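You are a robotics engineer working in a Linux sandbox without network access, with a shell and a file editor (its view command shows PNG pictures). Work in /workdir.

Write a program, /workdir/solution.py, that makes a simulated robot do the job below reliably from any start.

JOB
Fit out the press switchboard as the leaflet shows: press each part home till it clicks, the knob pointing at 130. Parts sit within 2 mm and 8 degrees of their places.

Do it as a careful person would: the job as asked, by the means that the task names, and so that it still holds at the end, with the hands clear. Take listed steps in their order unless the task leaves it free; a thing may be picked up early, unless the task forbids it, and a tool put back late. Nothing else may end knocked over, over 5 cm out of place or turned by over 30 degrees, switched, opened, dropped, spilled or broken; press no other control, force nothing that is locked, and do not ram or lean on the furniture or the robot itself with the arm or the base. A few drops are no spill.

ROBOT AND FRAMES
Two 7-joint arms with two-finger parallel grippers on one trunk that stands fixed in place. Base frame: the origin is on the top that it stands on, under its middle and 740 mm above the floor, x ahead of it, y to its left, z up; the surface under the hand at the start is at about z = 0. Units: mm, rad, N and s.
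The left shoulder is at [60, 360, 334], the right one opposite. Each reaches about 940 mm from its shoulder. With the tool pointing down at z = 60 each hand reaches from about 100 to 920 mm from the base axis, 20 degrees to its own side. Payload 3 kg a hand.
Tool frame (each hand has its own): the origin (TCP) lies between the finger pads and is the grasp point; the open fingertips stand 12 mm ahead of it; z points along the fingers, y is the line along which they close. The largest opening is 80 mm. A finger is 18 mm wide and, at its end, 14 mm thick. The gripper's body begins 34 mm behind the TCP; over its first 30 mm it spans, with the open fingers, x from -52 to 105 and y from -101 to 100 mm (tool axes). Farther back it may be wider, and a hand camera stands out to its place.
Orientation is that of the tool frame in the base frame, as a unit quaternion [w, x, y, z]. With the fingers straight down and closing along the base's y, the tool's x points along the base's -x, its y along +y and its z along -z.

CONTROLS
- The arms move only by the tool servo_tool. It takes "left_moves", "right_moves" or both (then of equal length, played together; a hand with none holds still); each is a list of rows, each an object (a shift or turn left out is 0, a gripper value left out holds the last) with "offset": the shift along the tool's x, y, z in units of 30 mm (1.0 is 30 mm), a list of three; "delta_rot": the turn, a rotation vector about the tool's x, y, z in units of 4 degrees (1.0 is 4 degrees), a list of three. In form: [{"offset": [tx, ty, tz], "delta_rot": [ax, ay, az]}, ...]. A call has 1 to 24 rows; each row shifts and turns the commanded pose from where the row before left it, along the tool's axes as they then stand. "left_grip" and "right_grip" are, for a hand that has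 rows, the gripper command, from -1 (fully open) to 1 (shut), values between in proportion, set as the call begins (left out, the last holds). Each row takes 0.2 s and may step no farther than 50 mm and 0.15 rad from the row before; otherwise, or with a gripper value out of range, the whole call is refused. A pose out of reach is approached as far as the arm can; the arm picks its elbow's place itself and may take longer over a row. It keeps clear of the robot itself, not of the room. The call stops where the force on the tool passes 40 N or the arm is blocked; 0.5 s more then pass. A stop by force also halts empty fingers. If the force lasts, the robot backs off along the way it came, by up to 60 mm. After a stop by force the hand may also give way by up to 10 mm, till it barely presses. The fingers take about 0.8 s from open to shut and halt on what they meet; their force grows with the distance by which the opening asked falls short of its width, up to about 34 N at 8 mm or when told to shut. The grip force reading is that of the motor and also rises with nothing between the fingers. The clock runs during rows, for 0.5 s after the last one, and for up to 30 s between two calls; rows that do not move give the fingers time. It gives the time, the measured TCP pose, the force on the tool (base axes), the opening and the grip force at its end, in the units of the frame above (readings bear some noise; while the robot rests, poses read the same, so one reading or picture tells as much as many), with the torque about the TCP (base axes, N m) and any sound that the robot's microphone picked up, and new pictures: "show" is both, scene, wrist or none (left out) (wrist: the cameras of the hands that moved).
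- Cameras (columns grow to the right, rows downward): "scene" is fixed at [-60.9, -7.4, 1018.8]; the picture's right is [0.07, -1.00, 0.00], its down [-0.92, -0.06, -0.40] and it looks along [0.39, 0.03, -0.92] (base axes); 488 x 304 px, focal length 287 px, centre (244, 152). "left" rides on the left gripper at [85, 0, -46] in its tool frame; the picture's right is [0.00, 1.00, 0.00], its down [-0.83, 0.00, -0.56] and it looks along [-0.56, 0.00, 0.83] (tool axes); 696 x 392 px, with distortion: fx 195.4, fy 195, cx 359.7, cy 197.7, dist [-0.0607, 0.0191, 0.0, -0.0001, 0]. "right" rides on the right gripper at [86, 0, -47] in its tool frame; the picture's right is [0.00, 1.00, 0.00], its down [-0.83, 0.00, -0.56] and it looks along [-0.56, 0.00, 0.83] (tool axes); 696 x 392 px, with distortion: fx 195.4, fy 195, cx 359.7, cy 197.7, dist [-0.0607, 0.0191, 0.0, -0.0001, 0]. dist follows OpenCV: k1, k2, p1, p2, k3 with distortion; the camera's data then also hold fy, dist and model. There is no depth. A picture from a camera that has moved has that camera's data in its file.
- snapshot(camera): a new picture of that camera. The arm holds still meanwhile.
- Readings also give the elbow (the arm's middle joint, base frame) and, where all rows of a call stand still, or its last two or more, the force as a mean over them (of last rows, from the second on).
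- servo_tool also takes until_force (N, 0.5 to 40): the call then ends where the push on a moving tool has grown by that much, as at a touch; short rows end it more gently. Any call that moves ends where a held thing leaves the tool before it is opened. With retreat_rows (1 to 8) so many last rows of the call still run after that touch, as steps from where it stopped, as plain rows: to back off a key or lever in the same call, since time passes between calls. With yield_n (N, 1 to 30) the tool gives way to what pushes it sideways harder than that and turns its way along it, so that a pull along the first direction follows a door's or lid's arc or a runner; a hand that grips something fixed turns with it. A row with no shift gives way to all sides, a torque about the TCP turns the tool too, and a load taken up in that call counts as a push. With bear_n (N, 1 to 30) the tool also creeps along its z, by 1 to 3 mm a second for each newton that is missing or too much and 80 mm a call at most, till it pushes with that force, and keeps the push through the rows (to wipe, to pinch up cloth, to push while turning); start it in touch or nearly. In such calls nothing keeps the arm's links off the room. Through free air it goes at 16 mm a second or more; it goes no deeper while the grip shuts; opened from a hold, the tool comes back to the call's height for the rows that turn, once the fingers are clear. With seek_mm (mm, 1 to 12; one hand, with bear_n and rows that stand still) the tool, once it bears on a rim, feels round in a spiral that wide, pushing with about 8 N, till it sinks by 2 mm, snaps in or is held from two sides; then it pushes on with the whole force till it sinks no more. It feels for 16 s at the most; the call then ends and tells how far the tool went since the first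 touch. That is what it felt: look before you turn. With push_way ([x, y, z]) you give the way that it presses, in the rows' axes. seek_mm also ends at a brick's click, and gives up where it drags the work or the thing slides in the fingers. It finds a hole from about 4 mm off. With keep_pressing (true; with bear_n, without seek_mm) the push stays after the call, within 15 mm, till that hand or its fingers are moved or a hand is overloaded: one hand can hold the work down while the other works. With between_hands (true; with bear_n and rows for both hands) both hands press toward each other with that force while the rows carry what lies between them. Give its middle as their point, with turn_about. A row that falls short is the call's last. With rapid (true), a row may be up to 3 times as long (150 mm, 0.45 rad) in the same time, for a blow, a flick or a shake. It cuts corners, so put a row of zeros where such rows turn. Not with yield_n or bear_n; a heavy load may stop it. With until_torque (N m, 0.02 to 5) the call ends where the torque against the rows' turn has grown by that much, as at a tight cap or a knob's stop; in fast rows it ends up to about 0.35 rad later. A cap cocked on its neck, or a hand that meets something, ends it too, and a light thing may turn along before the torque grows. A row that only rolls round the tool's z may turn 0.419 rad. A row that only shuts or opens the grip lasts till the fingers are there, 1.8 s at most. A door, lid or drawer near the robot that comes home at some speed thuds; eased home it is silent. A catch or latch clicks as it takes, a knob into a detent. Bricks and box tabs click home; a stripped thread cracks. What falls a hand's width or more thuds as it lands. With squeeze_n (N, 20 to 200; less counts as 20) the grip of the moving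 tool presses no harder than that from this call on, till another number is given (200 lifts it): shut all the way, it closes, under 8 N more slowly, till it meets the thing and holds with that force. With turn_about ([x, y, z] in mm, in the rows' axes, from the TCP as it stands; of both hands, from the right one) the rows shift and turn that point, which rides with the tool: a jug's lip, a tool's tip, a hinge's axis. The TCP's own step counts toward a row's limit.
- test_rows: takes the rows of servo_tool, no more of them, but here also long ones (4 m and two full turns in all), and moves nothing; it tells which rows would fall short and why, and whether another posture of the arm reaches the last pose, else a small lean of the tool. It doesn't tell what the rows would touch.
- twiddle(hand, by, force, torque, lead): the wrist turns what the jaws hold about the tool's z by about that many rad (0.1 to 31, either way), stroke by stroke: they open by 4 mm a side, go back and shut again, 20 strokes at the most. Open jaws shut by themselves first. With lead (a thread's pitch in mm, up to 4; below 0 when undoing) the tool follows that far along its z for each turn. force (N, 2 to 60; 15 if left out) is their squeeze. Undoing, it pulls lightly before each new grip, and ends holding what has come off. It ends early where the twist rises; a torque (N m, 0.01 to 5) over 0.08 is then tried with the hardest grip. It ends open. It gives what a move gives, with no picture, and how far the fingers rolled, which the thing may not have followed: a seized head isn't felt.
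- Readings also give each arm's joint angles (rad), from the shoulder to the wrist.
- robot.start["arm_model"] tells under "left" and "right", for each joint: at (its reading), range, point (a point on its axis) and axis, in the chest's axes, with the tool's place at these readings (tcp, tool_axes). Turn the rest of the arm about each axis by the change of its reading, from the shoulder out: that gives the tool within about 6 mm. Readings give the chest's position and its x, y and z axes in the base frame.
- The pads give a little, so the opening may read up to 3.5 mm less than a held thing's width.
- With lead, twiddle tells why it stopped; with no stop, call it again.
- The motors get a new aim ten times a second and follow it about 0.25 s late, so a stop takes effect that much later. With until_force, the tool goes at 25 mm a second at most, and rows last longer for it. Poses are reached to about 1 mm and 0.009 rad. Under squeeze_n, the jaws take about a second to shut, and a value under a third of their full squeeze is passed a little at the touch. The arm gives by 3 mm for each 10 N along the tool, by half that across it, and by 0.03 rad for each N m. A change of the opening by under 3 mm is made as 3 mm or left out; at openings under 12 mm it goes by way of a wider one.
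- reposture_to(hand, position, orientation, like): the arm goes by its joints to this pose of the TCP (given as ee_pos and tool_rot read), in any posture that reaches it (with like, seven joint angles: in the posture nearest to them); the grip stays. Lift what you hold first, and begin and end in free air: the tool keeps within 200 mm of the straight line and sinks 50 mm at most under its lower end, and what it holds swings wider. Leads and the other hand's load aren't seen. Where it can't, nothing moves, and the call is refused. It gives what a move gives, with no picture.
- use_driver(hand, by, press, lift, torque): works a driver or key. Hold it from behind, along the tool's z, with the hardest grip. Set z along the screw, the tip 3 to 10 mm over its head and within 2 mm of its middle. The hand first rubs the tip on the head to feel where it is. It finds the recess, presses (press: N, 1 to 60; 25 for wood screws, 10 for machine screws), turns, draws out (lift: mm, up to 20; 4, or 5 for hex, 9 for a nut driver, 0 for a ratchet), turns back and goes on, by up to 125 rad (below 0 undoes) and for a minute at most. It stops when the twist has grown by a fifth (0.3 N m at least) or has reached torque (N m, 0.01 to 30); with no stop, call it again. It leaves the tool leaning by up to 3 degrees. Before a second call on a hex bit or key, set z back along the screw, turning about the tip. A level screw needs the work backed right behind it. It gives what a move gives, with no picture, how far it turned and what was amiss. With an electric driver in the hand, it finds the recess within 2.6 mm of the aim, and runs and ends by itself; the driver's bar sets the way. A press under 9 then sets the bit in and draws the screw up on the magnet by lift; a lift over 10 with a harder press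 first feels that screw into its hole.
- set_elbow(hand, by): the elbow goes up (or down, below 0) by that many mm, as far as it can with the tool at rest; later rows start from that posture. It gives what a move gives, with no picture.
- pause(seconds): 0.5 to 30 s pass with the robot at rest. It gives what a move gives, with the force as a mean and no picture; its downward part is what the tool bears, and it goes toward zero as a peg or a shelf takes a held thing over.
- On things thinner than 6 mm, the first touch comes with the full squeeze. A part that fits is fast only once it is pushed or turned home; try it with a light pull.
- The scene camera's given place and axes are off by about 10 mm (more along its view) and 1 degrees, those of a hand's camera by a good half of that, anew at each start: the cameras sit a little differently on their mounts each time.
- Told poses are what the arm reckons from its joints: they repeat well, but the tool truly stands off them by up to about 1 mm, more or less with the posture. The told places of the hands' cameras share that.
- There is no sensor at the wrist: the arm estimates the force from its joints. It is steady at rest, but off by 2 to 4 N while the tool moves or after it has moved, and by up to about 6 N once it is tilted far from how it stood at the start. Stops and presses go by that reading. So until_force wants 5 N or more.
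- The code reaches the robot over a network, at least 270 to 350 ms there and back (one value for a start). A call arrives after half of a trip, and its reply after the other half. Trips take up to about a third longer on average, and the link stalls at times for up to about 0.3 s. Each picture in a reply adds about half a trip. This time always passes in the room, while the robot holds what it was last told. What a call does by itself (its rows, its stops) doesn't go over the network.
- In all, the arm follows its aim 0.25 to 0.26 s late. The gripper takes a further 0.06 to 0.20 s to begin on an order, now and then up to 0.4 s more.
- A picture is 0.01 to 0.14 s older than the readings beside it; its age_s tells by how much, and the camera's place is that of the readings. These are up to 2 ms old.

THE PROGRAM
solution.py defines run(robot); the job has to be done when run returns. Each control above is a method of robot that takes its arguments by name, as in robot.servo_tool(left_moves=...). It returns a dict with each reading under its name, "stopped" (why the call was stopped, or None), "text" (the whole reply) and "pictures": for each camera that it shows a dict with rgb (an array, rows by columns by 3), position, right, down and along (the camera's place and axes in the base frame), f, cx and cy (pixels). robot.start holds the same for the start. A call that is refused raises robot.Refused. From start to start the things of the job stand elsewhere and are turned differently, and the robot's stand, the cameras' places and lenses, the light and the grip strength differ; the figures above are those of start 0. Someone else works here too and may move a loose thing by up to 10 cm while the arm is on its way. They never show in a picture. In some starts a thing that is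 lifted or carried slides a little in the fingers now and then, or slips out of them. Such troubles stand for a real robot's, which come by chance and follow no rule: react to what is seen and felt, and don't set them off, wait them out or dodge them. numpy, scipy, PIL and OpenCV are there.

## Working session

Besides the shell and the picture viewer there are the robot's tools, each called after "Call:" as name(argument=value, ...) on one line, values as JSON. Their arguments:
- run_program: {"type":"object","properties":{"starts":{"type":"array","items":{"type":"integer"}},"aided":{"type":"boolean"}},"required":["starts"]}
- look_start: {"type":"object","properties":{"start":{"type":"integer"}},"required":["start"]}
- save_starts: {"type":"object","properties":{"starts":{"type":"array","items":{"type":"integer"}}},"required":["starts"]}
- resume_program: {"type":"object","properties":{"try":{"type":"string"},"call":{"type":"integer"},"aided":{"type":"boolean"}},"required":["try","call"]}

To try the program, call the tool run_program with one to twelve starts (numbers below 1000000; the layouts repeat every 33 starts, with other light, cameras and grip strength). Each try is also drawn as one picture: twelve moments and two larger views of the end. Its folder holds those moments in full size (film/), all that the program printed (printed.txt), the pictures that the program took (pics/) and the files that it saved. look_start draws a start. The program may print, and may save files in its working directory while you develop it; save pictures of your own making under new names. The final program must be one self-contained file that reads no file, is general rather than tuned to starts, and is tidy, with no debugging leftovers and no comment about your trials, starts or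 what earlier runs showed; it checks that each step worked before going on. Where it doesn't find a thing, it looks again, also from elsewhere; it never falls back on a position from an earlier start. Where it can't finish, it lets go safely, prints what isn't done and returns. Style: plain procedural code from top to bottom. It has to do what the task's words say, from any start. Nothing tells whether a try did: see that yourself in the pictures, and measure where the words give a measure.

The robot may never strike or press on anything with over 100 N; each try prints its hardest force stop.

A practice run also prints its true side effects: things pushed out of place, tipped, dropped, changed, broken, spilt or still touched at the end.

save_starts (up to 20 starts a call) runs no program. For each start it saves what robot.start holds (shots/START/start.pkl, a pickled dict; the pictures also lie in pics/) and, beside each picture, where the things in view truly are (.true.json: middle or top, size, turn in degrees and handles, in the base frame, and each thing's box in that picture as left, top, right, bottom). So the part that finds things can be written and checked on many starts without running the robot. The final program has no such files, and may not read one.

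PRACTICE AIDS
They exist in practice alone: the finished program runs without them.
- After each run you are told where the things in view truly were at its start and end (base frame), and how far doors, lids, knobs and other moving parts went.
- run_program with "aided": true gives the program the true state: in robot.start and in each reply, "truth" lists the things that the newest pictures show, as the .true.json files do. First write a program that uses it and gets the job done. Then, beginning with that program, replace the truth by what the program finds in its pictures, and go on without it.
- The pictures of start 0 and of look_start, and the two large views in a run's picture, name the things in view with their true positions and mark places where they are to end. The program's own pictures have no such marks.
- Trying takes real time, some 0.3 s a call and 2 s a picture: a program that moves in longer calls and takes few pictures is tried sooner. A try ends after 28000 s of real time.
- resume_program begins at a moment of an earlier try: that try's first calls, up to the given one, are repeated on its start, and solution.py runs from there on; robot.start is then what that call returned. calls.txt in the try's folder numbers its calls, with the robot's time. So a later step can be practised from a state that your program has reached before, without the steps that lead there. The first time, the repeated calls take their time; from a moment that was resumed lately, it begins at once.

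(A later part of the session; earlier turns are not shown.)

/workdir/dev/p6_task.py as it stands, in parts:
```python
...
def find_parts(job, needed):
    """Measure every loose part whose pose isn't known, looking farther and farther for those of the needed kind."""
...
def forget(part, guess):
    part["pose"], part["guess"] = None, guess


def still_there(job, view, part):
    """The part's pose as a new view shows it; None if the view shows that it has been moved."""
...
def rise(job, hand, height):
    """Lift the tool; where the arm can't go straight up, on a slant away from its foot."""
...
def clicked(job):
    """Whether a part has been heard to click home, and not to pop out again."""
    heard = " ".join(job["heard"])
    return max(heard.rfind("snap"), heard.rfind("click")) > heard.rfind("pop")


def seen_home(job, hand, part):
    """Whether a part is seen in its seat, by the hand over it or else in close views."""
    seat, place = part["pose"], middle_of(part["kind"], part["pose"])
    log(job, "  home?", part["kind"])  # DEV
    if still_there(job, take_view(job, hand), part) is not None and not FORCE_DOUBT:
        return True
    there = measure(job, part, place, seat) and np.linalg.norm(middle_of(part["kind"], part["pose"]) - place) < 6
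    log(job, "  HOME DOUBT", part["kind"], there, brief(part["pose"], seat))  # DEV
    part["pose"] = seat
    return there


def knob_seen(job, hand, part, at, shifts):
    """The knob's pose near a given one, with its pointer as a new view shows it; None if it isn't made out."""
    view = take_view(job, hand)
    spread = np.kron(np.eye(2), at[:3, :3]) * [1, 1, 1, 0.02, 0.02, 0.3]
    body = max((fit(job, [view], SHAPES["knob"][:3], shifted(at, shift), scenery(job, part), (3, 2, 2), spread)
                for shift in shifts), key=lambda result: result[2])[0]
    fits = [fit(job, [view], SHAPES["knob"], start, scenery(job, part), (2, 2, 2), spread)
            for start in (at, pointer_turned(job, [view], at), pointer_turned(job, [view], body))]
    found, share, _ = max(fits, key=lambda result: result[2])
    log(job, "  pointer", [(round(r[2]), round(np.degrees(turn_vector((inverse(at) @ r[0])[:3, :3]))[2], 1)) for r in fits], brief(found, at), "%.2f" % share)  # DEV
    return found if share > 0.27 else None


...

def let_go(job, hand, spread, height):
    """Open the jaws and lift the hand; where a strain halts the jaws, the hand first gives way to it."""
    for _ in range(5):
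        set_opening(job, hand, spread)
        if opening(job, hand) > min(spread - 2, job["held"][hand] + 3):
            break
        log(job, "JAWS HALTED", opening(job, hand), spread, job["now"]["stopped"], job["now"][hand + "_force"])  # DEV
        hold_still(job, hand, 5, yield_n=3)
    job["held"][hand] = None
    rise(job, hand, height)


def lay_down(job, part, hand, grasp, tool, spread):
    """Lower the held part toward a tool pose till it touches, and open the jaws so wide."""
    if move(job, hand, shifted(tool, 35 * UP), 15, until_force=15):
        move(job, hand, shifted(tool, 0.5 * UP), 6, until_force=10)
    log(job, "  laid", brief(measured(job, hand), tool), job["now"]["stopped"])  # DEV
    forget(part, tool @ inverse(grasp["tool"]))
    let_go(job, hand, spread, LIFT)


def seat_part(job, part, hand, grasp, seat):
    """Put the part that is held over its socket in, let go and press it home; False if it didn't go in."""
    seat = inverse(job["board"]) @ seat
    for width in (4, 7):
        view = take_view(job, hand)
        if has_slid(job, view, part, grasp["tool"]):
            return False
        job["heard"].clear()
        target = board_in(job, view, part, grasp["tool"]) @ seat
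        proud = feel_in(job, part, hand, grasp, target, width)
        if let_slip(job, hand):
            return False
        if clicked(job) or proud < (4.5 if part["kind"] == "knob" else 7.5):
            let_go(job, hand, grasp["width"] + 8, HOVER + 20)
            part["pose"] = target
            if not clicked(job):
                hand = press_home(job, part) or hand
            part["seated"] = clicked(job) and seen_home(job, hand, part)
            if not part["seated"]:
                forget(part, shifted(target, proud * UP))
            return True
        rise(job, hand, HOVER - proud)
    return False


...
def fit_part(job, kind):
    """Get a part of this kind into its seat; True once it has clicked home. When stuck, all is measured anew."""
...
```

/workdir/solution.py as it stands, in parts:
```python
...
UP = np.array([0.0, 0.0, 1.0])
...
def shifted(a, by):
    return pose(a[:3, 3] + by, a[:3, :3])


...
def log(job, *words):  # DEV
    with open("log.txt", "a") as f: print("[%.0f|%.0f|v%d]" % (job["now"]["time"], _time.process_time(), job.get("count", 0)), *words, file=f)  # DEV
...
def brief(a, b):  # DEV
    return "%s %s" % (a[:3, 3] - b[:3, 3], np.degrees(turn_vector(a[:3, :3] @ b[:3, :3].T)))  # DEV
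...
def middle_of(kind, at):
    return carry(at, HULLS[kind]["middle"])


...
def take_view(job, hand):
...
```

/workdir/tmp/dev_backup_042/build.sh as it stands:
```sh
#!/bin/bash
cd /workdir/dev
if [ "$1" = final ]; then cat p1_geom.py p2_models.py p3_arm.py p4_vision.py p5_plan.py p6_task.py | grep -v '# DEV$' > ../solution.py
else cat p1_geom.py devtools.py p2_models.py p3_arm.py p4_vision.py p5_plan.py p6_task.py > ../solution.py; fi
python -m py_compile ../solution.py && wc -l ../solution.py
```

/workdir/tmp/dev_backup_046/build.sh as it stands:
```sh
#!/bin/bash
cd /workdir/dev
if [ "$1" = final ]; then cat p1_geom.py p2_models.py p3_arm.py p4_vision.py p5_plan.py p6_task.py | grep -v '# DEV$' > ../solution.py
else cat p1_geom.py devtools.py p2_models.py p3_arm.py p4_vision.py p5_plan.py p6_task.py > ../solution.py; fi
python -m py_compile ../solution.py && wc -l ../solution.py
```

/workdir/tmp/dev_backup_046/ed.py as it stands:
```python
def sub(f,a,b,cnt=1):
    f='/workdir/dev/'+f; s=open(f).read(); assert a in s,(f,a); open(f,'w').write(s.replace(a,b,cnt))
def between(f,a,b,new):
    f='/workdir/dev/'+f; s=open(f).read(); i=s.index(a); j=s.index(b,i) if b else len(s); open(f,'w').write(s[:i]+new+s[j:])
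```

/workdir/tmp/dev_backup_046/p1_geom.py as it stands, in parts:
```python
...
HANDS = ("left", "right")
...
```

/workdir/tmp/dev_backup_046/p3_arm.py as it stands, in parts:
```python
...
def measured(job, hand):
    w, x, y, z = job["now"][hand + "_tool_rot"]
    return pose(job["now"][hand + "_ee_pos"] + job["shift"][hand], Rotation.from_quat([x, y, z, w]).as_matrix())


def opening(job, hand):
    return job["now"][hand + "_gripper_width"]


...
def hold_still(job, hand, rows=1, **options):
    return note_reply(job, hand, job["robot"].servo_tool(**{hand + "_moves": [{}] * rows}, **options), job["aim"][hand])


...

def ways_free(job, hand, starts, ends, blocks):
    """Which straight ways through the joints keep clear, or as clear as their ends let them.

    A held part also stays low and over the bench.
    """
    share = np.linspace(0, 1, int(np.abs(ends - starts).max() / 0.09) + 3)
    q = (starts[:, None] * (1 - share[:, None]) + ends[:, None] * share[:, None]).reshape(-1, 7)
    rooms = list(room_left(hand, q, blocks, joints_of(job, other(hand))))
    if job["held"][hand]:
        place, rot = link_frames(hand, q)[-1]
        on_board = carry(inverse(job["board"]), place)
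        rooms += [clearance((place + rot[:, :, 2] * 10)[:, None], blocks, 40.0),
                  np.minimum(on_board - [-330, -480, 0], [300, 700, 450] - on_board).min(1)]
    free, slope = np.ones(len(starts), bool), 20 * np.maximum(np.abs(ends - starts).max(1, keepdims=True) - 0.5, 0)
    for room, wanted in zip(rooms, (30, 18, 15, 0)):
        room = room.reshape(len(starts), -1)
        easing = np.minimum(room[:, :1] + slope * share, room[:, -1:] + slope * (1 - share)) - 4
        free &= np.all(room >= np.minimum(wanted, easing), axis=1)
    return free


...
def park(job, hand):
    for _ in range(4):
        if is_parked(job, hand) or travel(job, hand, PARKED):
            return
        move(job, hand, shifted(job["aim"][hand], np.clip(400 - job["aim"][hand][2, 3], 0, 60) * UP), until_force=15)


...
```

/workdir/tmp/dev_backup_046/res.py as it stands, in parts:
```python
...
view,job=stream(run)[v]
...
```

```bash
cd /workdir; grep -A3 "home? fuse" runs/048*/log.txt | grep "still\|measured" | cut -c1-140; cat tmp/v.py
```

```text
runs/048_start500/log.txt-[353|33|v43]   still fuse 0.13 -13 [-0.2 -0.9 -0. ] [ 0.  -0.   0.1]
runs/048_start500/log.txt-[371|38|v47] measured fuse right 0.40 (array([40.3, 61.8, 74. ]), array([-0.,  0., -1.]), [52, 52])
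runs/048_start500/log.txt-[508|44|v54]   still fuse 0.27 2 [ 0.2 -0.9 -0. ] [ 0.   0.  -0.3]
runs/048_start500/log.txt-[525|50|v58] measured fuse right 0.50 (array([ 40.2, 111.8,  72.5]), array([-0.,  0., -1.]), [95, 95])
runs/048_start501/log.txt-[347|41|v44]   still fuse 0.51 28 [ 0.7  0.2 -0. ] [-0.  -0.   0.2]
runs/048_start501/log.txt-[362|46|v48] measured fuse right 0.54 (array([40.5, 62.2, 72.6]), array([-0., -0., -1.]), [104, 104])
runs/048_start501/log.txt-[586|78|v59]   still fuse 0.47 23 [-0.3  0.7  0. ] [ 0.  -0.   0.3]
runs/048_start501/log.txt-[608|84|v63] measured fuse right 0.49 (array([ 40. , 112.2,  74. ]), array([-0.,  0., -1.]), [65, 65])
runs/048_start502/log.txt-[286|27|v40]   still fuse 0.41 19 [ 0.5 -0.5 -0. ] [-0.   0.   0.7]
runs/048_start502/log.txt-[306|32|v44] measured fuse right 0.53 (array([40. , 62. , 72.4]), array([-0., -0., -1.]), [104, 104])
runs/048_start502/log.txt-[509|54|v55]   still fuse 0.23 -5 [-0.5  1.1  0. ] [-0.  -0.  -0.1]
runs/048_start502/log.txt-[524|59|v59] measured fuse right 0.48 (array([ 39.3, 111.8,  72.7]), array([-0., -0., -1.]), [49, 49])
runs/048_start503/log.txt-[285|26|v40]   still fuse 0.41 13 [-0.4 -0.5 -0. ] [0. 0. 0.]
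runs/048_start503/log.txt-[301|31|v44] measured fuse right 0.49 (array([39.8, 62.6, 72.8]), array([-0.,  0., -1.]), [69, 69])
runs/048_start503/log.txt-[440|36|v51]   still fuse 0.13 -13 [-1.   1.5  0.1] [-0. -0.  0.]
runs/048_start503/log.txt-[457|42|v55] measured fuse right 0.50 (array([ 38.9, 115.1,  73.3]), array([-0.,  0., -1.]), [85, 85])
"""v.py RUN views... : montage of views (cropped around the picture centre with optional @half)"""
import sys; sys.path.insert(0,'/workdir/dev')
from lib import *
ims=[]
for a in sys.argv[1:]:
    if '_' in a: S=stream(a); name=a; continue
    v=S[int(a)][0]; ims.append(pic(v,name[-7:]+' v'+a))
n=3 if len(ims)>4 else 2
while len(ims)%n: ims.append(ims[0]*0)
im=np.vstack([np.hstack(ims[i:i+n]) for i in range(0,len(ims),n)])
cv2.imwrite('tmp/a.png',cv2.resize(im,None,fx=1800/im.shape[1],fy=1800/im.shape[1],interpolation=cv2.INTER_CUBIC)[...,::-1])
```

```bash
cd /workdir; export OMP_NUM_THREADS=1 OPENBLAS_NUM_THREADS=1; python tmp/v.py 048_start500 42 53 048_start503 39 50
```

```text
(no output)
```

View /workdir/tmp/a.png

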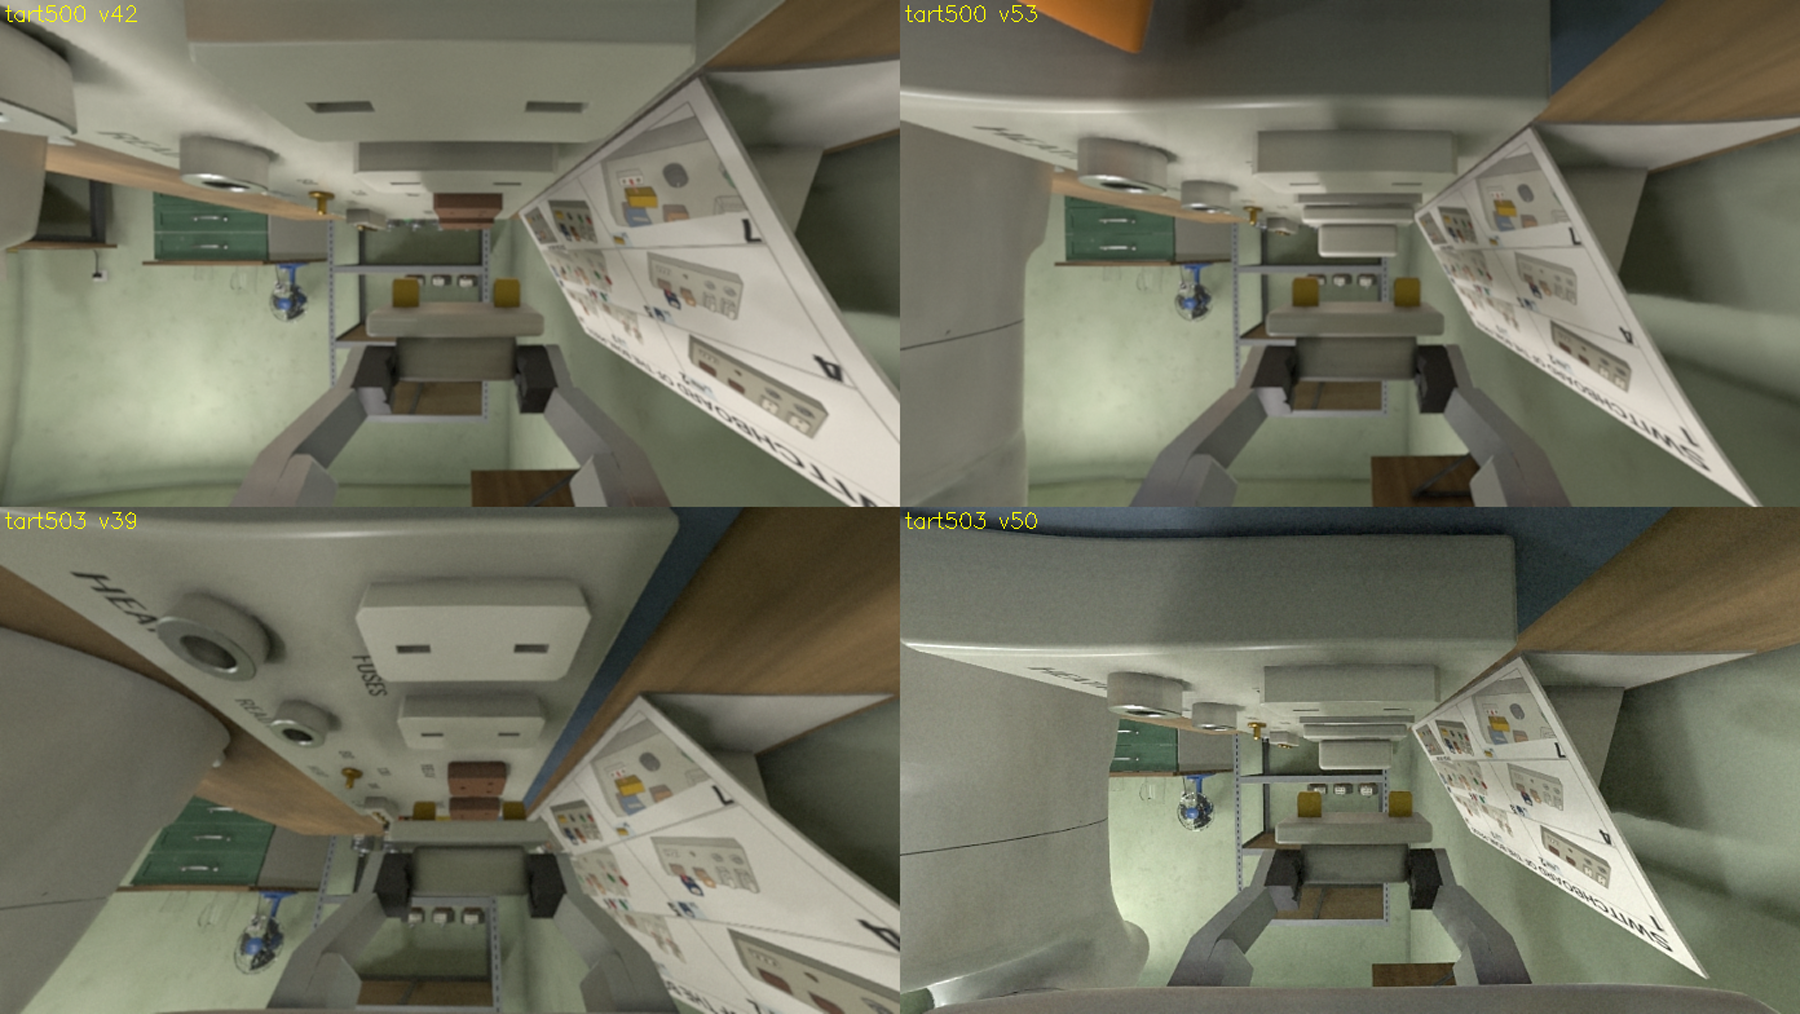

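```bash
cd /workdir; cat > /tmp/e1.py <<'EOF'
from ed import *
f = "p6_task.py"
s = open(f).read()
a = s.index("def seen_home"); b = s.index("def knob_seen")
s = s[:a] + '''def stayed_home(job, hand, part):
    """Whether a part that has clicked has stayed in its seat; if a look leaves doubt, it is measured or sought."""
    kind, seat = part["kind"], part["pose"]
    if still_there(job, take_view(job, hand), part) is None:
        forget(part, seat)
        find_parts(job, kind)
        log(job, "  HOME DOUBT", kind, part["pose"] is not None and brief(part["pose"], seat))  # DEV
        if part["pose"] is not None and np.linalg.norm(middle_of(kind, part["pose"]) - middle_of(kind, seat)) > 8:
            return False
    part["pose"] = seat
    return True


''' + s[b:]
open(f, "w").write(s)
sub(f, '''clicked(job) and seen_home(job, hand, part)
            if not part["seated"]:
                forget(part, shifted(target, proud * UP))
''', '''clicked(job) and stayed_home(job, hand, part)
            if not part["seated"]:
                forget(part, shifted(part["pose"], proud * UP))
''')
EOF
cd dev; PYTHONPATH=. python /tmp/e1.py; cd ..; dev/build.sh; grep -c FORCE_DOUBT solution.py; cat dev/res.py; grep -n "cover" runs/048_start502/log.txt | tail -5 | cut -c1-150; tail -14 runs/048_start502/log.txt | cut -c1-150
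```

```text
2236 ../solution.py
0
"""res.py run view [script]: write a solution.py that goes on from that view (prints the call to resume at)"""
import sys,os,base64,subprocess; sys.path.insert(0,'/workdir/dev')
from lib import *
run,v=sys.argv[1],int(sys.argv[2])
view,job=stream(run)[v]
calls=[l.split()[0] for l in open('/workdir/runs/%s/calls.txt'%run) if 'snapshot' in l]
state={k:job[k] for k in ("board","mount","shift","held","aim","camera to tool","to do","parts")}
state["to do"]=list(state["to do"]); state['count']=v
subprocess.run('/workdir/dev/build.sh',stdout=subprocess.DEVNULL)
body=open(sys.argv[3]).read() if len(sys.argv)>3 else '''
def go(job):
    to_do = job["to do"]
    while to_do and fit_part(job, to_do[0][0]) and len(to_do) > %s:
        to_do.pop(0)
    print("left:", [kind for kind, _ in to_do])
'''%os.environ.get('KEEP','0')
open('/workdir/solution.py','a').write('''
import base64
%s
def run(robot):
    job = {"robot": robot, "now": robot.start, "heard": [], "failed": [], "hands": HANDS, "reserved": [], "ways": {}}
    job.update(pickle.loads(base64.b64decode(%r)))
    go(job)
'''%(body,base64.b64encode(pickle.dumps(state))))
print(run,'call',calls[v-1])
182:[987|95|v107]   still cover 0.65 86 [-0.5 -0.1 -0. ] [-0.  -0.  -0.1]
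194:[1039|96|v108]   home? cover
195:[1039|96|v109]   still cover 0.47 48 [ 0.3  1.5 -0.1] [-0.   0.  -0.2]
196:[1061|98|v112] measured cover right 0.58 (array([-52.4, -91.7,  62.9]), array([-0.,  0., -1.]), [216, 216, 98, 98, 68, 68, 7, 7])
197:[1061|98|v112]   HOME DOUBT cover True [-0.6  0.6  0.2] [-0.1 -0.1 -0.1]
[996|95|v107]   gripped 58.5 59.0 [1.1, 1.2, -1.1]
[998|95|v107]   lifted [ 0.1 -0.5 14.3] [-0.1 -0.  -0.1] None [0.5, 0.7, 0.3]
[1000|95|v107]   carry True [[387.0, -630.0, 176.0], [365.0, -562.0, 176.0], [340.0, -507.0, 176.0], [313.0, -461.0, 116.0]]
[1006|95|v108]   in hand 0.65 111 
[1006|95|v108]   board 0.49 [ 0.2 -0.2  0.1] [ 0.1 -0.  -0. ] far 0.49 [ 0.3 -0.3  0.1] [ 0.1 -0.  -0. ] 
[1010|95|v108]   at lead [ 0.2 -0.1 -0.1] [-0.2  0.3  0. ] None
[1016|95|v108]   pushed [-0.3 -0.8  1.1] [0.  0.1 0. ] [] stopped in row 10 (right hand): it sank and bears again, or is held from two sides; the comm
[1035|96|v108]   touched [-0.3  0.4  0.6] [ 0.  -0.   0.1] [] stopped in row 12 (right hand): the force on the tool changed by as much as was asked; t
[1038|96|v108]     heard snap press_home seat_part
[1038|96|v108]   pressed [-0.4  0.7 -0.5] [ 0.2 -0.1 -0. ] ['snap'] None [0.8, 5.2, 18.0]
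[1039|96|v108]   home? cover
[1039|96|v109]   still cover 0.47 48 [ 0.3  1.5 -0.1] [-0.   0.  -0.2]
[1061|98|v112] measured cover right 0.58 (array([-52.4, -91.7,  62.9]), array([-0.,  0., -1.]), [216, 216, 98, 98, 68, 68, 7, 7])
[1061|98|v112]   HOME DOUBT cover True [-0.6  0.6  0.2] [-0.1 -0.1 -0.1]
```

```bash
cd /workdir; export OMP_NUM_THREADS=1 OPENBLAS_NUM_THREADS=1; cat > tmp/halt.py <<'EOF'
SKIP = [5]
_so, _fi = set_opening, feel_in
def set_opening(job, hand, width, **o):
    if job["held"][hand] and width > 0 and clicked(job) and SKIP[0] > 0:
        SKIP[0] -= 1
        return hold_still(job, hand)
    return _so(job, hand, width, **o)
def feel_in(job, part, hand, grasp, target, width):
    r = _fi(job, part, hand, grasp, target, width)
    if SKIP[0] > 0 and not clicked(job):
        hold_still(job, hand, 8, bear_n=22, yield_n=3)
        job["aim"][hand] = measured(job, hand)
    return r
def go(job):
    to_do = job["to do"]
    while to_do and fit_part(job, to_do[0][0]):
        to_do.pop(0)
    for hand in HANDS:
        park(job, hand)
    print("left:", [kind for kind, _ in to_do])
EOF
python dev/res.py 046_start457 84 tmp/halt.py
```

```text
046_start457 call 594
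```

Call:
resume_program(try="046_start457", call=594)

```text
start 457: the program ran to its end; ended at 1363 s after 111 calls; force stops 15, the hardest at 40 N; side effects: none; picture: runs/049_start457/film.png
truly, at the start (base frame, mm): fuse carrier middle [138.0, -218.0, 12.0], turned 177.0 degrees; fuse carrier middle [275.0, -27.0, 24.0], turned 12.0 degrees; heater relay middle [211.0, -17.0, 27.0], turned 157.0 degrees; press timer middle [262.0, -135.0, 49.0], turned 43.0 degrees; red pilot lamp middle [149.0, -641.0, 15.0], turned -137.0 degrees; green pilot lamp middle [138.0, -730.0, 11.0], turned 129.0 degrees; heat knob middle [220.0, -585.0, 22.0], turned 55.0 degrees; terminal cover middle [317.0, -638.0, 23.0], turned 126.0 degrees; blue work shorts middle [576.0, -31.0, 33.0], its own corners (two of the hem, then the upper outer ends) [[524.0, -22.0, 1.0], [529.0, -139.0, 1.0], [637.0, -153.0, 3.0], [664.0, -4.0, 3.0]], the middle of its top edge [592.0, -109.0, 1.0], 18% lying open
truly, at the end (base frame, mm): fuse carrier middle [359.0, -243.0, 75.0], turned -85.0 degrees; fuse carrier middle [364.0, -293.0, 74.0], turned 95.0 degrees; heater relay middle [376.0, -364.0, 82.0], turned -85.0 degrees; press timer middle [384.0, -446.0, 89.0], turned -85.0 degrees; red pilot lamp middle [272.0, -252.0, 70.0], turned 76.0 degrees; green pilot lamp middle [276.0, -301.0, 70.0], turned -81.0 degrees; heat knob middle [279.0, -373.0, 65.0], turned -86.0 degrees; terminal cover middle [287.0, -455.0, 63.0], turned 95.0 degrees
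left: []
```

```bash
cd /workdir; cat runs/049_start457/log.txt | cut -c1-230 | head -70
```

```text
[1122|4|v84] plans cover ['right w59 cost 3.4 b0>b0 az1']
[1127|4|v85]   still cover 0.63 89 [ 0.3  0.2 -0.1] [0.  0.  0.3]
[1133|4|v85]   at pick [-0.3 -0.4  0.1] [-0.1 -0.1  0.2] None [0.0, 1.0, 1.0]
[1136|4|v85]   gripped 58.3 59.0 [-0.1, 1.1, 0.6]
[1137|4|v85]   lifted [ 0.2  0.  14. ] [-0.1 -0.1  0.2] None [-1.3, 2.0, 0.0]
[1139|4|v85]   carry False [[238.0, -629.0, 152.0], [263.0, -461.0, 114.0]]
[1139|4|v85] refused right [0.86, 0.48, -1.49, 2.73, 0.95, 0.6, -2.12] [1.16, 0.17, -1.78, 2.72, 2.47, -0.23, -2.84] it found no way there; nothing moved
[1153|4|v86]   in hand 0.60 98 
[1153|4|v86]   board 0.45 [ 0.8 -0.2  0.3] [ 0. -0.  0.] far 0.45 [ 1.  -0.2  0.2] [ 0.1 -0.   0. ] 
[1156|4|v86]   at lead [-0.   0.1 -0. ] [ 0.1  0.1 -0. ] None
[1164|4|v86]   pushed [ 1.2 -0.8  1.5] [-0.3  0.4  0.2] [] stopped in row 10 (right hand): it sank and bears again, or is held from two sides; the commanded pose is now the measured one -1.571] / the right tool went since the firs
[1166|4|v86]     heard snap feel_in seat_part
[1168|4|v86] JAWS HALTED 58.4 67.0 stopped in row 1 (right hand): the force on the tool passed its limit at 40 N (the readings are from after the stop); the commanded pose is now the measured one [-0.5, -7.3, -11.6]
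[1174|4|v86] JAWS HALTED 58.4 67.0 stopped in row 1 (right hand): the force on the tool passed its limit at 40 N (the readings are from after the stop); the commanded pose is now the measured one [-0.5, -6.1, -13.3]
[1181|4|v86] JAWS HALTED 58.6 67.0 stopped in row 1 (right hand): the force on the tool passed its limit at 40 N (the readings are from after the stop); the commanded pose is now the measured one [1.1, -6.0, -14.0]
[1187|4|v86] JAWS HALTED 58.6 67.0 stopped in row 1 (right hand): the force on the tool passed its limit at 40 N (the readings are from after the stop); the commanded pose is now the measured one [-0.4, -7.3, -11.4]
[1194|4|v86] JAWS HALTED 58.4 67.0 stopped in row 1 (right hand): the force on the tool passed its limit at 40 N (the readings are from after the stop); the commanded pose is now the measured one [-0.6, -7.1, -9.5]
[1202|4|v86] rise failed right stopped in row 1 (right hand): the force on the tool passed its limit at 40 N (the readings are from after the stop); the commanded pose is now the measured one [ 0.4  0.5 -0.1] [ 0.  -0.1  0.2]
[1205|4|v86] rise failed right stopped in row 1 (right hand): the force on the tool passed its limit at 40 N (the readings are from after the stop); the commanded pose is now the measured one [ 0.4  1.3 -0.2] [ 0.1 -0.1  0.2]
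[1208|4|v86] rise failed right stopped in row 1 (right hand): the force on the tool passed its limit at 40 N (the readings are from after the stop); the commanded pose is now the measured one [ 1.3  1.8 -0.6] [ 0.  -0.1  0.5]
[1212|4|v86] rise failed right stopped in row 1 (right hand): the force on the tool passed its limit at 40 N (the readings are from after the stop); the commanded pose is now the measured one [ 2.4  2.5 -0.6] [ 0.  -0.1  0.8]
[1212|4|v87]   still cover 0.04 -99 [ 0.  -0.1 -0.1] [ 0.   0.  -0.3]
[1212|5|v87] refused right [1.85, -0.34, -1.99, 2.82, 2.08, -0.36, -2.34] [1.25, -0.12, -1.84, 2.65, 1.35, -0.16, -1.7] it found no way there; nothing moved
[1226|5|v87] glide failed right stopped in row 2 (right hand): the force on the tool changed by as much as was asked; the commanded pose now lies on the row's line, as far along as the tool got [-50.   80.5 -22. ] [ 4.5 10.2  9.1]
[1227|6|v87] refused right [1.78, -0.38, -1.9, 2.83, 1.98, -0.39, -2.26] [1.5, 0.08, -1.66, 2.66, 1.24, -0.05, -1.64] it found no way there; nothing moved
[1230|6|v87] glide failed right stopped in row 2 (right hand): the force on the tool changed by as much as was asked; the commanded pose now lies on the row's line, as far along as the tool got [-82.9  43.3 -35.9] [ 5.5 12.6 -0.5]
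[1231|6|v87] refused right [1.72, -0.42, -1.85, 2.85, 1.9, -0.44, -2.19] [1.56, -0.33, -1.12, 2.8, 1.2, 0.08, -1.84] it found no way there; nothing moved
[1233|6|v87] glide failed right stopped in row 2 (right hand): the force on the tool changed by as much as was asked; the commanded pose now lies on the row's line, as far along as the tool got [-97.7 -77.6 -29.3] [ -6.9  14.8 -17
[1254|7|v90] measured cover right 0.58 (array([-57. , -85.9,  62.4]), array([-0.,  0., -1.]), [187, 187, 104, 104, 94, 94, 36, 36])
[1254|7|v90]   HOME DOUBT cover [-5.8  6.4  0. ] [  -0.1    0.  -170.9]
[1265|8|v93] measured cover right 0.50 (array([-57.3, -86.2,  62.8]), array([-0.,  0., -1.]), [140, 140, 47, 47, 11, 11, -17, -17])
[1265|13|v93] plans cover ['right w29 cost 7.8 b60>b60 az-90']
[1276|13|v94]   still cover 0.30 7 [-0.1 -0.  -0. ] [-0.   0.   0.2]
[1282|13|v94]   at pick [ 0.3 -0.3  9.8] [ 0.1 -0.  -0.2] stopped in row 5 (right hand): the force on the tool changed by as much as was asked; the commanded pose now lies on the row's line, as far along as the tool got [-1.2, 0.3
[1298|15|v97] measured cover right 0.52 (array([-57.2, -85.9,  62.6]), array([ 0., -0., -1.]), [152, 152, 38, 38, 34, 34, 27, 27])
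[1298|19|v97] plans cover ['right w59 cost 8.2 b8>b8 az180']
[1310|19|v98]   still cover 0.48 40 [-0.6  0.2 -0.1] [-0.   0.  -0.2]
[1316|19|v98]   at pick [-0.4 -0.2 -0.3] [-0.1  0.3 -0.1] None [-0.8, 2.1, 0.9]
[1318|19|v98]   gripped 58.1 59.0 [-0.7, 2.0, 0.9]
[1320|19|v98]   lifted [-0.1 -0.1 13.7] [-0.   0.1 -0.2] None [-0.1, 1.3, 0.0]
[1322|19|v98]   carry False [[257.0, -461.0, 126.0]]
[1323|19|v99]   in hand 0.44 50 
[1323|19|v99]   board 0.06 [ 0.2 -0.1  0.6] [ 0.  0. -0.] far 0.49 [14.4 11.2  0. ] [-0.  -0.   5.5] MOVED
[1327|19|v99]   at lead [-0.  -0.4  0.4] [-0.   0.1 -0.1] None
[1331|19|v99]   pushed [ 0.4 -0.3  1.6] [ 0.  -0.3  0. ] [] stopped in row 10 (right hand): it sank and bears again, or is held from two sides; the commanded pose is now the measured one 618] / the right tool went since the first 
[1348|19|v99]   touched [ 0.2 -0.3  0.9] [ 0.3 -0.1  0.1] [] stopped in row 13 (right hand): the force on the tool changed by as much as was asked; the commanded pose now lies on the row's line, as far along as the tool got [-0.6,
[1353|19|v99]     heard snap press_home seat_part
[1353|19|v99]   pressed [ 0.4  0.1 -0.5] [ 0.4 -0.1  0.2] ['snap'] None [-3.2, 2.0, 28.7]
[1355|19|v100]   still cover 0.44 42 [-0.2  0.5 -0.1] [-0.   0.  -0.4]
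```

```bash
cd /workdir; grep -n " 116[0-9]\.\| 117[0-5]\." runs/049_start457/calls.txt; cat > solution.py <<'EOF'
import numpy as np
def show(name, r):
    print(name, r["time"], "pos", r["right_ee_pos"], "F", r["right_force"], "T", r["right_wrist_torque"], "w", r["right_gripper_width"], r["right_grasp_force"], r.get("heard"), str(r["stopped"])[:150])
def run(robot):
    show("start", robot.start)
    for k in range(3):
        show("open", robot.servo_tool(right_moves=[{}], right_grip=1 - 67 / 40))
EOF
```

```text
613:613 1163.6 s servo_tool
614:614 1166.0 s servo_tool
615:615 1167.8 s servo_tool
616:616 1171.2 s servo_tool
617:617 1174.5 s servo_tool
```

Call:
resume_program(try="049_start457", call=614)

```text
start 457: the program ran to its end; ended at 1173 s after 3 calls; force stops 0; side effects: none; picture: runs/050_start457/film.png
truly, at the start (base frame, mm): fuse carrier middle [138.0, -218.0, 12.0], turned 177.0 degrees; fuse carrier middle [275.0, -27.0, 24.0], turned 12.0 degrees; heater relay middle [211.0, -17.0, 27.0], turned 157.0 degrees; press timer middle [262.0, -135.0, 49.0], turned 43.0 degrees; red pilot lamp middle [149.0, -641.0, 15.0], turned -137.0 degrees; green pilot lamp middle [138.0, -730.0, 11.0], turned 129.0 degrees; heat knob middle [220.0, -585.0, 22.0], turned 55.0 degrees; terminal cover middle [317.0, -638.0, 23.0], turned 126.0 degrees; blue work shorts middle [576.0, -31.0, 33.0], its own corners (two of the hem, then the upper outer ends) [[524.0, -22.0, 1.0], [529.0, -139.0, 1.0], [637.0, -153.0, 3.0], [664.0, -4.0, 3.0]], the middle of its top edge [592.0, -109.0, 1.0], 18% lying open
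truly, at the end (base frame, mm): fuse carrier middle [354.0, -258.0, 75.0], turned -90.0 degrees; fuse carrier middle [355.0, -308.0, 74.0], turned 90.0 degrees; heater relay middle [360.0, -380.0, 82.0], turned -90.0 degrees; press timer middle [360.0, -462.0, 89.0], turned -90.0 degrees; green pilot lamp middle [267.0, -308.0, 70.0], turned -86.0 degrees; heat knob middle [263.0, -380.0, 65.0], turned -91.0 degrees; press switchboard middle [315.0, -370.0, 41.0], turned -90.0 degrees; electrical parts board middle [315.0, -370.0, 13.0], turned -90.0 degrees; switchboard leaflet middle [567.0, -584.0, 133.0], turned -88.0 degrees; wooden stacking cup middle [260.0, 640.0, 17.0], turned -90.0 degrees
start 1168.9 pos [274.0, -460.8, 81.2] F [-1.0, 3.0, 25.4] T [-0.23, 0.04, 0.08] w 0.0 31.6 None None
open 1171.0 pos [274.0, -460.9, 81.2] F [-1.5, 0.0, 1.0] T [-0.11, -0.15, 0.06] w 67.4 0.1 None None
open 1172.0 pos [274.0, -460.8, 81.2] F [-1.5, 0.0, 1.1] T [-0.11, -0.15, 0.06] w 67.4 0.0 None None
open 1173.0 pos [274.0, -460.8, 81.2] F [-1.6, -0.1, 1.1] T [-0.1, -0.15, 0.05] w 67.4 0.0 None None
```

```bash
cd /workdir; export OMP_NUM_THREADS=1 OPENBLAS_NUM_THREADS=1; cat > tmp/halt.py <<'EOF'
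def show(name, r):
    print(name, r["time"], "pos", r["right_ee_pos"], "F", r["right_force"], "T", r["right_wrist_torque"], "w", r["right_gripper_width"], r["right_grasp_force"], r.get("heard"), str(r["stopped"])[:70])
_fi = feel_in
class Done(BaseException): pass
def feel_in(job, part, hand, grasp, target, width):
    robot = job["robot"]
    r = _fi(job, part, hand, grasp, target, width)
    show("felt", job["now"])
    if not clicked(job):
        hold_still(job, hand, 8, bear_n=22, yield_n=3)
    show("snap", job["now"])
    show("still", robot.servo_tool(right_moves=[{}]))
    exec(open("/workdir/tmp/exp.py").read()) if False else None
    for k in range(3):
        show("open", robot.servo_tool(right_moves=[{}], right_grip=1 - 67 / 40))
    for k in range(2):
        show("open wide", robot.servo_tool(right_moves=[{}] * 4, right_grip=-1))
    raise Done
def go(job):
    try: fit_part(job, "cover")
    except Done: pass
EOF
sed -i '/exec(open/d' tmp/halt.py; python dev/res.py 046_start457 84 tmp/halt.py
```

```text
046_start457 call 594
```

Call:
resume_program(try="046_start457", call=594)

```text
start 457: the program ran to its end; ended at 1180 s after 28 calls; force stops 3, the hardest at 40 N; side effects: none; picture: runs/051_start457/film.png
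truly, at the start (base frame, mm): fuse carrier middle [138.0, -218.0, 12.0], turned 177.0 degrees; fuse carrier middle [275.0, -27.0, 24.0], turned 12.0 degrees; heater relay middle [211.0, -17.0, 27.0], turned 157.0 degrees; press timer middle [262.0, -135.0, 49.0], turned 43.0 degrees; red pilot lamp middle [149.0, -641.0, 15.0], turned -137.0 degrees; green pilot lamp middle [138.0, -730.0, 11.0], turned 129.0 degrees; heat knob middle [220.0, -585.0, 22.0], turned 55.0 degrees; terminal cover middle [317.0, -638.0, 23.0], turned 126.0 degrees; blue work shorts middle [576.0, -31.0, 33.0], its own corners (two of the hem, then the upper outer ends) [[524.0, -22.0, 1.0], [529.0, -139.0, 1.0], [637.0, -153.0, 3.0], [664.0, -4.0, 3.0]], the middle of its top edge [592.0, -109.0, 1.0], 18% lying open
truly, at the end (base frame, mm): fuse carrier middle [355.0, -257.0, 75.0], turned -90.0 degrees; fuse carrier middle [355.0, -307.0, 74.0], turned 90.0 degrees; heater relay middle [361.0, -379.0, 82.0], turned -90.0 degrees; press timer middle [361.0, -461.0, 89.0], turned -90.0 degrees; green pilot lamp middle [267.0, -308.0, 70.0], turned -86.0 degrees; heat knob middle [264.0, -380.0, 65.0], turned -91.0 degrees; terminal cover middle [264.0, -462.0, 63.0], turned 90.0 degrees; press switchboard middle [316.0, -370.0, 41.0], turned -90.0 degrees; electrical parts board middle [315.0, -370.0, 13.0], turned -90.0 degrees; switchboard leaflet middle [567.0, -584.0, 133.0], turned -88.0 degrees; wooden stacking cup middle [260.0, 640.0, 17.0], turned -90.0 degrees
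felt 1163.2 pos [264.1, -461.6, 70.3] F [-1.3, 0.6, 3.6] T [-0.12, -0.26, -0.01] w 58.4 41.3 None stopped in row 10 (right hand): it sank and bears again, or is held fr
snap 1165.3 pos [264.3, -462.0, 69.0] F [-2.4, -4.0, -6.1] T [0.75, -0.01, -0.28] w 58.6 41.4 snap stopped in row 7 (right hand): the force on the tool passed its limit 
still 1169.2 pos [265.2, -462.0, 69.1] F [0.3, -6.8, -14.3] T [0.87, -0.13, -0.82] w 58.6 40.6 None stopped in row 1 (right hand): the force on the tool passed its limit 
open 1173.3 pos [265.6, -461.9, 69.0] F [0.4, -0.4, 3.2] T [-0.44, -0.21, 0.05] w 59.4 0.0 None stopped in row 1 (right hand): the force on the tool passed its limit 
open 1175.2 pos [265.6, -461.9, 68.9] F [-0.8, 1.4, 0.6] T [-0.04, -0.13, 0.04] w 67.4 0.0 None None
open 1176.2 pos [265.6, -461.9, 68.9] F [-0.9, 1.4, 0.7] T [-0.04, -0.13, 0.05] w 67.4 0.0 None None
open wide 1178.0 pos [265.6, -461.9, 68.9] F [-0.9, 1.4, 0.6] T [-0.04, -0.14, 0.04] w 80.0 0.0 None None
open wide 1179.6 pos [265.6, -461.9, 68.9] F [-1.0, 1.4, 0.6] T [-0.04, -0.14, 0.05] w 80.0 0.2 None None
```

```bash
cd /workdir; grep -n "set_opening(" dev/p*.py | cut -c1-140; cat > /tmp/e1.py <<'EOF'
from ed import *
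f = "p6_task.py"
s = open(f).read()
a = s.index("def let_go"); b = s.index("def lay_down")
s = s[:a] + '''def let_go(job, hand, spread, height):
    set_opening(job, hand, spread)
    job["held"][hand] = None
    rise(job, hand, height)


''' + s[b:]
open(f, "w").write(s)
f = "p3_arm.py"
s = open(f).read()
a = s.index("def set_opening"); b = s.index("def ways_free")
s = s[:a] + '''def set_opening(job, hand, width):
    """Move the jaws to a width; where a stop by force halts them as they open, they are told again."""
    for _ in range(6):
        hold_still(job, hand, **{hand + "_grip": float(np.clip(1 - width / 40, -1, 1))})
        if not job["now"]["stopped"] or opening(job, hand) > width - 2:
            return
        log(job, "JAWS HALTED", opening(job, hand), width, job["now"]["stopped"], job["now"][hand + "_force"])  # DEV


''' + s[b:]
open(f, "w").write(s)
EOF
cd dev; PYTHONPATH=. python /tmp/e1.py; cd ..; cat > tmp/halt.py <<'EOF'
_fi = feel_in
def feel_in(job, part, hand, grasp, target, width):
    r = _fi(job, part, hand, grasp, target, width)
    if not clicked(job):
        hold_still(job, hand, 8, bear_n=22, yield_n=3)
    return r
def go(job):
    to_do = job["to do"]
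    while to_do and fit_part(job, to_do[0][0]):
        to_do.pop(0)
    for hand in HANDS:
        park(job, hand)
    print("left:", [kind for kind, _ in to_do])
EOF
export OMP_NUM_THREADS=1 OPENBLAS_NUM_THREADS=1; python dev/res.py 046_start457 84 tmp/halt.py
```

```text
dev/p3_arm.py:241:def set_opening(job, hand, width, **options):
dev/p6_task.py:22:        set_opening(job, hand, 80)
dev/p6_task.py:248:    set_opening(job, hand, 0)
dev/p6_task.py:260:    set_opening(job, hand, grasp["gape"])
dev/p6_task.py:276:    set_opening(job, hand, leg["grasp"]["gape"] if "grasp" in leg else 0)
dev/p6_task.py:394:        set_opening(job, hand, 0)
dev/p6_task.py:427:        set_opening(job, hand, spread)
046_start457 call 594
```

Call:
resume_program(try="046_start457", call=594)

```text
start 457: the program ran to its end; ended at 1495 s after 173 calls; force stops 2, the hardest at 40 N; side effects: none; picture: runs/052_start457/film.png
truly, at the start (base frame, mm): fuse carrier middle [138.0, -218.0, 12.0], turned 177.0 degrees; fuse carrier middle [275.0, -27.0, 24.0], turned 12.0 degrees; heater relay middle [211.0, -17.0, 27.0], turned 157.0 degrees; press timer middle [262.0, -135.0, 49.0], turned 43.0 degrees; red pilot lamp middle [149.0, -641.0, 15.0], turned -137.0 degrees; green pilot lamp middle [138.0, -730.0, 11.0], turned 129.0 degrees; heat knob middle [220.0, -585.0, 22.0], turned 55.0 degrees; terminal cover middle [317.0, -638.0, 23.0], turned 126.0 degrees; blue work shorts middle [576.0, -31.0, 33.0], its own corners (two of the hem, then the upper outer ends) [[524.0, -22.0, 1.0], [529.0, -139.0, 1.0], [637.0, -153.0, 3.0], [664.0, -4.0, 3.0]], the middle of its top edge [592.0, -109.0, 1.0], 18% lying open
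truly, at the end (base frame, mm): fuse carrier middle [355.0, -257.0, 75.0], turned -90.0 degrees; fuse carrier middle [356.0, -307.0, 74.0], turned 90.0 degrees; heater relay middle [361.0, -379.0, 82.0], turned -90.0 degrees; press timer middle [362.0, -461.0, 89.0], turned -90.0 degrees; red pilot lamp middle [267.0, -258.0, 70.0], turned 71.0 degrees; green pilot lamp middle [267.0, -308.0, 70.0], turned -86.0 degrees; heat knob middle [264.0, -380.0, 65.0], turned -91.0 degrees; terminal cover middle [265.0, -462.0, 63.0], turned -90.0 degrees
left: []
```

```bash
cd /workdir; tail -8 runs/052_start457/log.txt | cut -c1-200
```

```text
[1446|40|v106]   in hand 0.53 60 
[1446|40|v106]   board 0.56 [ 0.6 -0.  -0.1] [-0.   0.   0.5] far 0.56 [ 0.8 -0.1 -0.1] [0.  0.  0.6] 
[1450|40|v106]   at lead [ 0.8 -0.1 -0.4] [ 0.1 -0.2  0.1] None
[1456|40|v106]   pushed [ 0.5 -1.5 -0.5] [0.4 0.2 0.1] [] stopped in row 10 (right hand): it sank and bears again, or is held from two sides; the commanded pose is now the measured one 665] / the righ
[1481|41|v106]   touched [ 0.5 -0.3  1. ] [ 0.  -0.  -0.3] [] stopped in row 13 (right hand): the force on the tool changed by as much as was asked; the commanded pose now lies on the row's line, as f
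[1486|41|v106]     heard snap press_home seat_part
[1486|41|v106]   pressed [ 0.6 -0.8 -0.6] [-0.2  0.2 -0.3] ['snap'] None [-1.2, 2.5, 30.6]
[1487|41|v107]   still cover 0.46 48 [-0.3  0.7 -0.1] [0. 0. 0.]
```

```bash
cd /workdir; sed -n 9,60p runs/052_start457/log.txt | cut -c1-210
```

```text
[1153|4|v86]   board 0.46 [ 0.7 -0.2  0.2] [ 0.1 -0.   0. ] far 0.46 [ 0.9 -0.3  0.1] [ 0.1 -0.   0. ] 
[1157|4|v86]   at lead [ 0.3  0.  -0.6] [0.  0.1 0.1] None
[1164|4|v86]   pushed [ 0.7 -0.9  1.3] [0.  0.1 0.2] [] stopped in row 10 (right hand): it sank and bears again, or is held from two sides; the commanded pose is now the measured one -1.571] / the right tool we
[1166|4|v86]     heard snap feel_in seat_part
[1172|4|v86]     heard pop move rise
[1180|4|v86]   touched [ 0.5 -0.4 -3. ] [-0.1  0.2  0.1] ['snap', 'pop'] None [0.2, 0.0, 5.5]
[1180|4|v86]   pressed [ 0.5 -0.4 -3. ] [-0.1  0.2  0.1] ['snap', 'pop'] None [0.2, 0.0, 5.5]
[1186|5|v86] refused right [0.47, -0.7, -1.05, 2.72, 1.82, -0.44, -2.86] [0.26, -0.12, -0.91, 2.67, 0.25, 1.07, -1.06] it found no way there; nothing moved
[1197|5|v86] glide failed right None [ 2.3 -4.9  3.2] [-2.2 -2.8 -1.7]
[1200|5|v86] refused right [0.85, -0.83, -1.29, 2.38, 1.83, -0.24, -2.56] [0.15, -0.24, -0.65, 2.58, 0.37, 0.85, 0.4] it found no way there; nothing moved
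[1215|5|v86] glide failed right None [  6.1 -19.3  24.7] [ -6.5 -10.1   0.8]
[1239|6|v89] measured cover right 0.04 (array([-55.5, -93. ,  71.2]), array([ 0.4,  0.4, -0.8]), [-169, -169, -172, -172, -278, -278, -283, -283])
[1268|7|v93] sightings cover [array([ -4., -31.])]
[1283|8|v96] measured cover right 0.40 (array([ -2.5, -32.6,  66.5]), array([ 1.,  0., -0.]), [106, 106, 66, 66, 26, 26, -23, -23])
[1283|19|v96] plans cover ['right w59 cost 24.5 c22>b57 az150 lay [ -98. -341.   36.] [0.2 0.  1. ] THEN none']
[1315|31|v97]   still cover 0.54 118 [0.3 0.4 0.1] [ 0.   0.3 -0.2]
[1321|31|v97]   at pick [ 0.  -0.  -0.3] [-0.1  0.   0.3] None [-1.1, 0.2, 1.4]
[1323|31|v97]   gripped 58.4 59.0 [-1.2, 0.4, 0.9]
[1324|31|v97]   lifted [-0.1 -0.  14. ] [-0.2  0.  -0.1] None [0.0, 2.0, -0.3]
[1326|31|v97]   carry True [[309.0, -457.0, 170.0], [307.0, -517.0, 170.0], [291.0, -580.0, 170.0], [261.0, -646.0, 170.0], [215.0, -709.0, 124.0]]
[1339|31|v97]   laid [0.5 0.5 0.2] [-0.1 -0.3  0.1] None
[1359|32|v100] measured cover right 0.69 (array([ -99.9, -339.3,   23.1]), array([ 0., -0.,  1.]), [482, 482, 202, 202, 99, 99, 87, 87])
[1359|38|v100] plans cover ['right w29 cost 4.4 b56>c34 az-150 lay [  30. -325.   41.] [-0.  1. -0.] THEN right w29 cost 3.3 c18>b72 az-90']
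[1373|38|v101]   still cover 0.56 120 [-0.3 -0.4  0.1] [-0.   0.  -0.1]
[1378|38|v101]   at pick [0.5 0.9 0.5] [-0.1  0.  -0.1] None [-2.1, 1.4, 0.4]
[1381|38|v101]   gripped 28.4 29.0 [-2.0, 1.8, 1.1]
[1382|38|v101]   lifted [ 0.3  0.6 14.1] [-0.2  0.1  0.1] None [-1.8, 0.9, 0.1]
[1384|38|v101]   carry True [[257.0, -754.0, 145.0], [300.0, -785.0, 145.0], [334.0, -794.0, 145.0], [355.0, -778.0, 145.0], [359.0, -741.0, 145.0], [349.0, -692.0, 130.0]]
[1400|38|v101]   laid [ 0.1 -0.1 -0. ] [ 0.2 -0.  -0.4] None
[1416|39|v104] measured cover right 0.59 (array([  40.4, -319.1,   41.6]), array([-0., -1.,  0.]), [255, 255, 149, 149, -10, -10, -16, -16])
[1416|40|v104] plans cover ['right w29 cost 3.3 c18>b72 az-90']
[1427|40|v105]   still cover 0.55 67 [-0.9 -0.6 -0.1] [-0.  -0.1  0.1]
[1433|40|v105]   at pick [-0.2 -0.2  0.2] [ 0.2 -0.1  0.1] None [-0.4, 0.1, 2.5]
[1436|40|v105]   gripped 28.7 29.0 [-0.3, 0.1, 2.6]
[1437|40|v105]   lifted [-0.7  0.1 14.4] [ 0.2 -0.1  0.1] None [-1.0, 0.1, 0.6]
[1439|40|v105]   carry True [[337.0, -612.0, 190.0], [313.0, -552.0, 190.0], [288.0, -503.0, 190.0], [263.0, -464.0, 114.0]]
[1446|40|v106]   in hand 0.53 60 
[1446|40|v106]   board 0.56 [ 0.6 -0.  -0.1] [-0.   0.   0.5] far 0.56 [ 0.8 -0.1 -0.1] [0.  0.  0.6] 
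[1450|40|v106]   at lead [ 0.8 -0.1 -0.4] [ 0.1 -0.2  0.1] None
[1456|40|v106]   pushed [ 0.5 -1.5 -0.5] [0.4 0.2 0.1] [] stopped in row 10 (right hand): it sank and bears again, or is held from two sides; the commanded pose is now the measured one 665] / the right tool wen
[1481|41|v106]   touched [ 0.5 -0.3  1. ] [ 0.  -0.  -0.3] [] stopped in row 13 (right hand): the force on the tool changed by as much as was asked; the commanded pose now lies on the row's line, as far along a
[1486|41|v106]     heard snap press_home seat_part
[1486|41|v106]   pressed [ 0.6 -0.8 -0.6] [-0.2  0.2 -0.3] ['snap'] None [-1.2, 2.5, 30.6]
[1487|41|v107]   still cover 0.46 48 [-0.3  0.7 -0.1] [0. 0. 0.]
```

```bash
cd /workdir; grep -n " 116[0-9]\.\| 117[0-9]\." runs/052_start457/calls.txt; export OMP_NUM_THREADS=1 OPENBLAS_NUM_THREADS=1; cat > tmp/halt.py <<'EOF'
def show(name, r):
    print(name, r["time"], "pos", r["right_ee_pos"], "F", r["right_force"], "T", r["right_wrist_torque"], "w", r["right_gripper_width"], r["right_grasp_force"], r.get("heard"), str(r["stopped"])[17:70])
_fi, _nr, _ph = feel_in, note_reply, press_home
TALK = []
class Done(BaseException): pass
def note_reply(job, hand, reply, aim):
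    if TALK: show(__import__("sys")._getframe(2).f_code.co_name, reply)
    return _nr(job, hand, reply, aim)
def feel_in(job, part, hand, grasp, target, width):
    r = _fi(job, part, hand, grasp, target, width)
    TALK.append(1); show("felt", job["now"])
    if not clicked(job):
        hold_still(job, hand, 8, bear_n=22, yield_n=3)
    return r
def press_home(job, part): raise Done
def stayed_home(job, hand, part): raise Done
def go(job):
    try: fit_part(job, "cover")
    except Done: pass
EOF
python dev/res.py 046_start457 84 tmp/halt.py
```

```text
614:614 1163.7 s servo_tool
615:615 1166.2 s servo_tool
616:616 1170.0 s servo_tool
617:617 1171.8 s servo_tool
618:618 1172.8 s servo_tool
619:619 1174.1 s reposture_to
620:620 1174.4 s test_rows
621:621 1176.5 s servo_tool
046_start457 call 594
```

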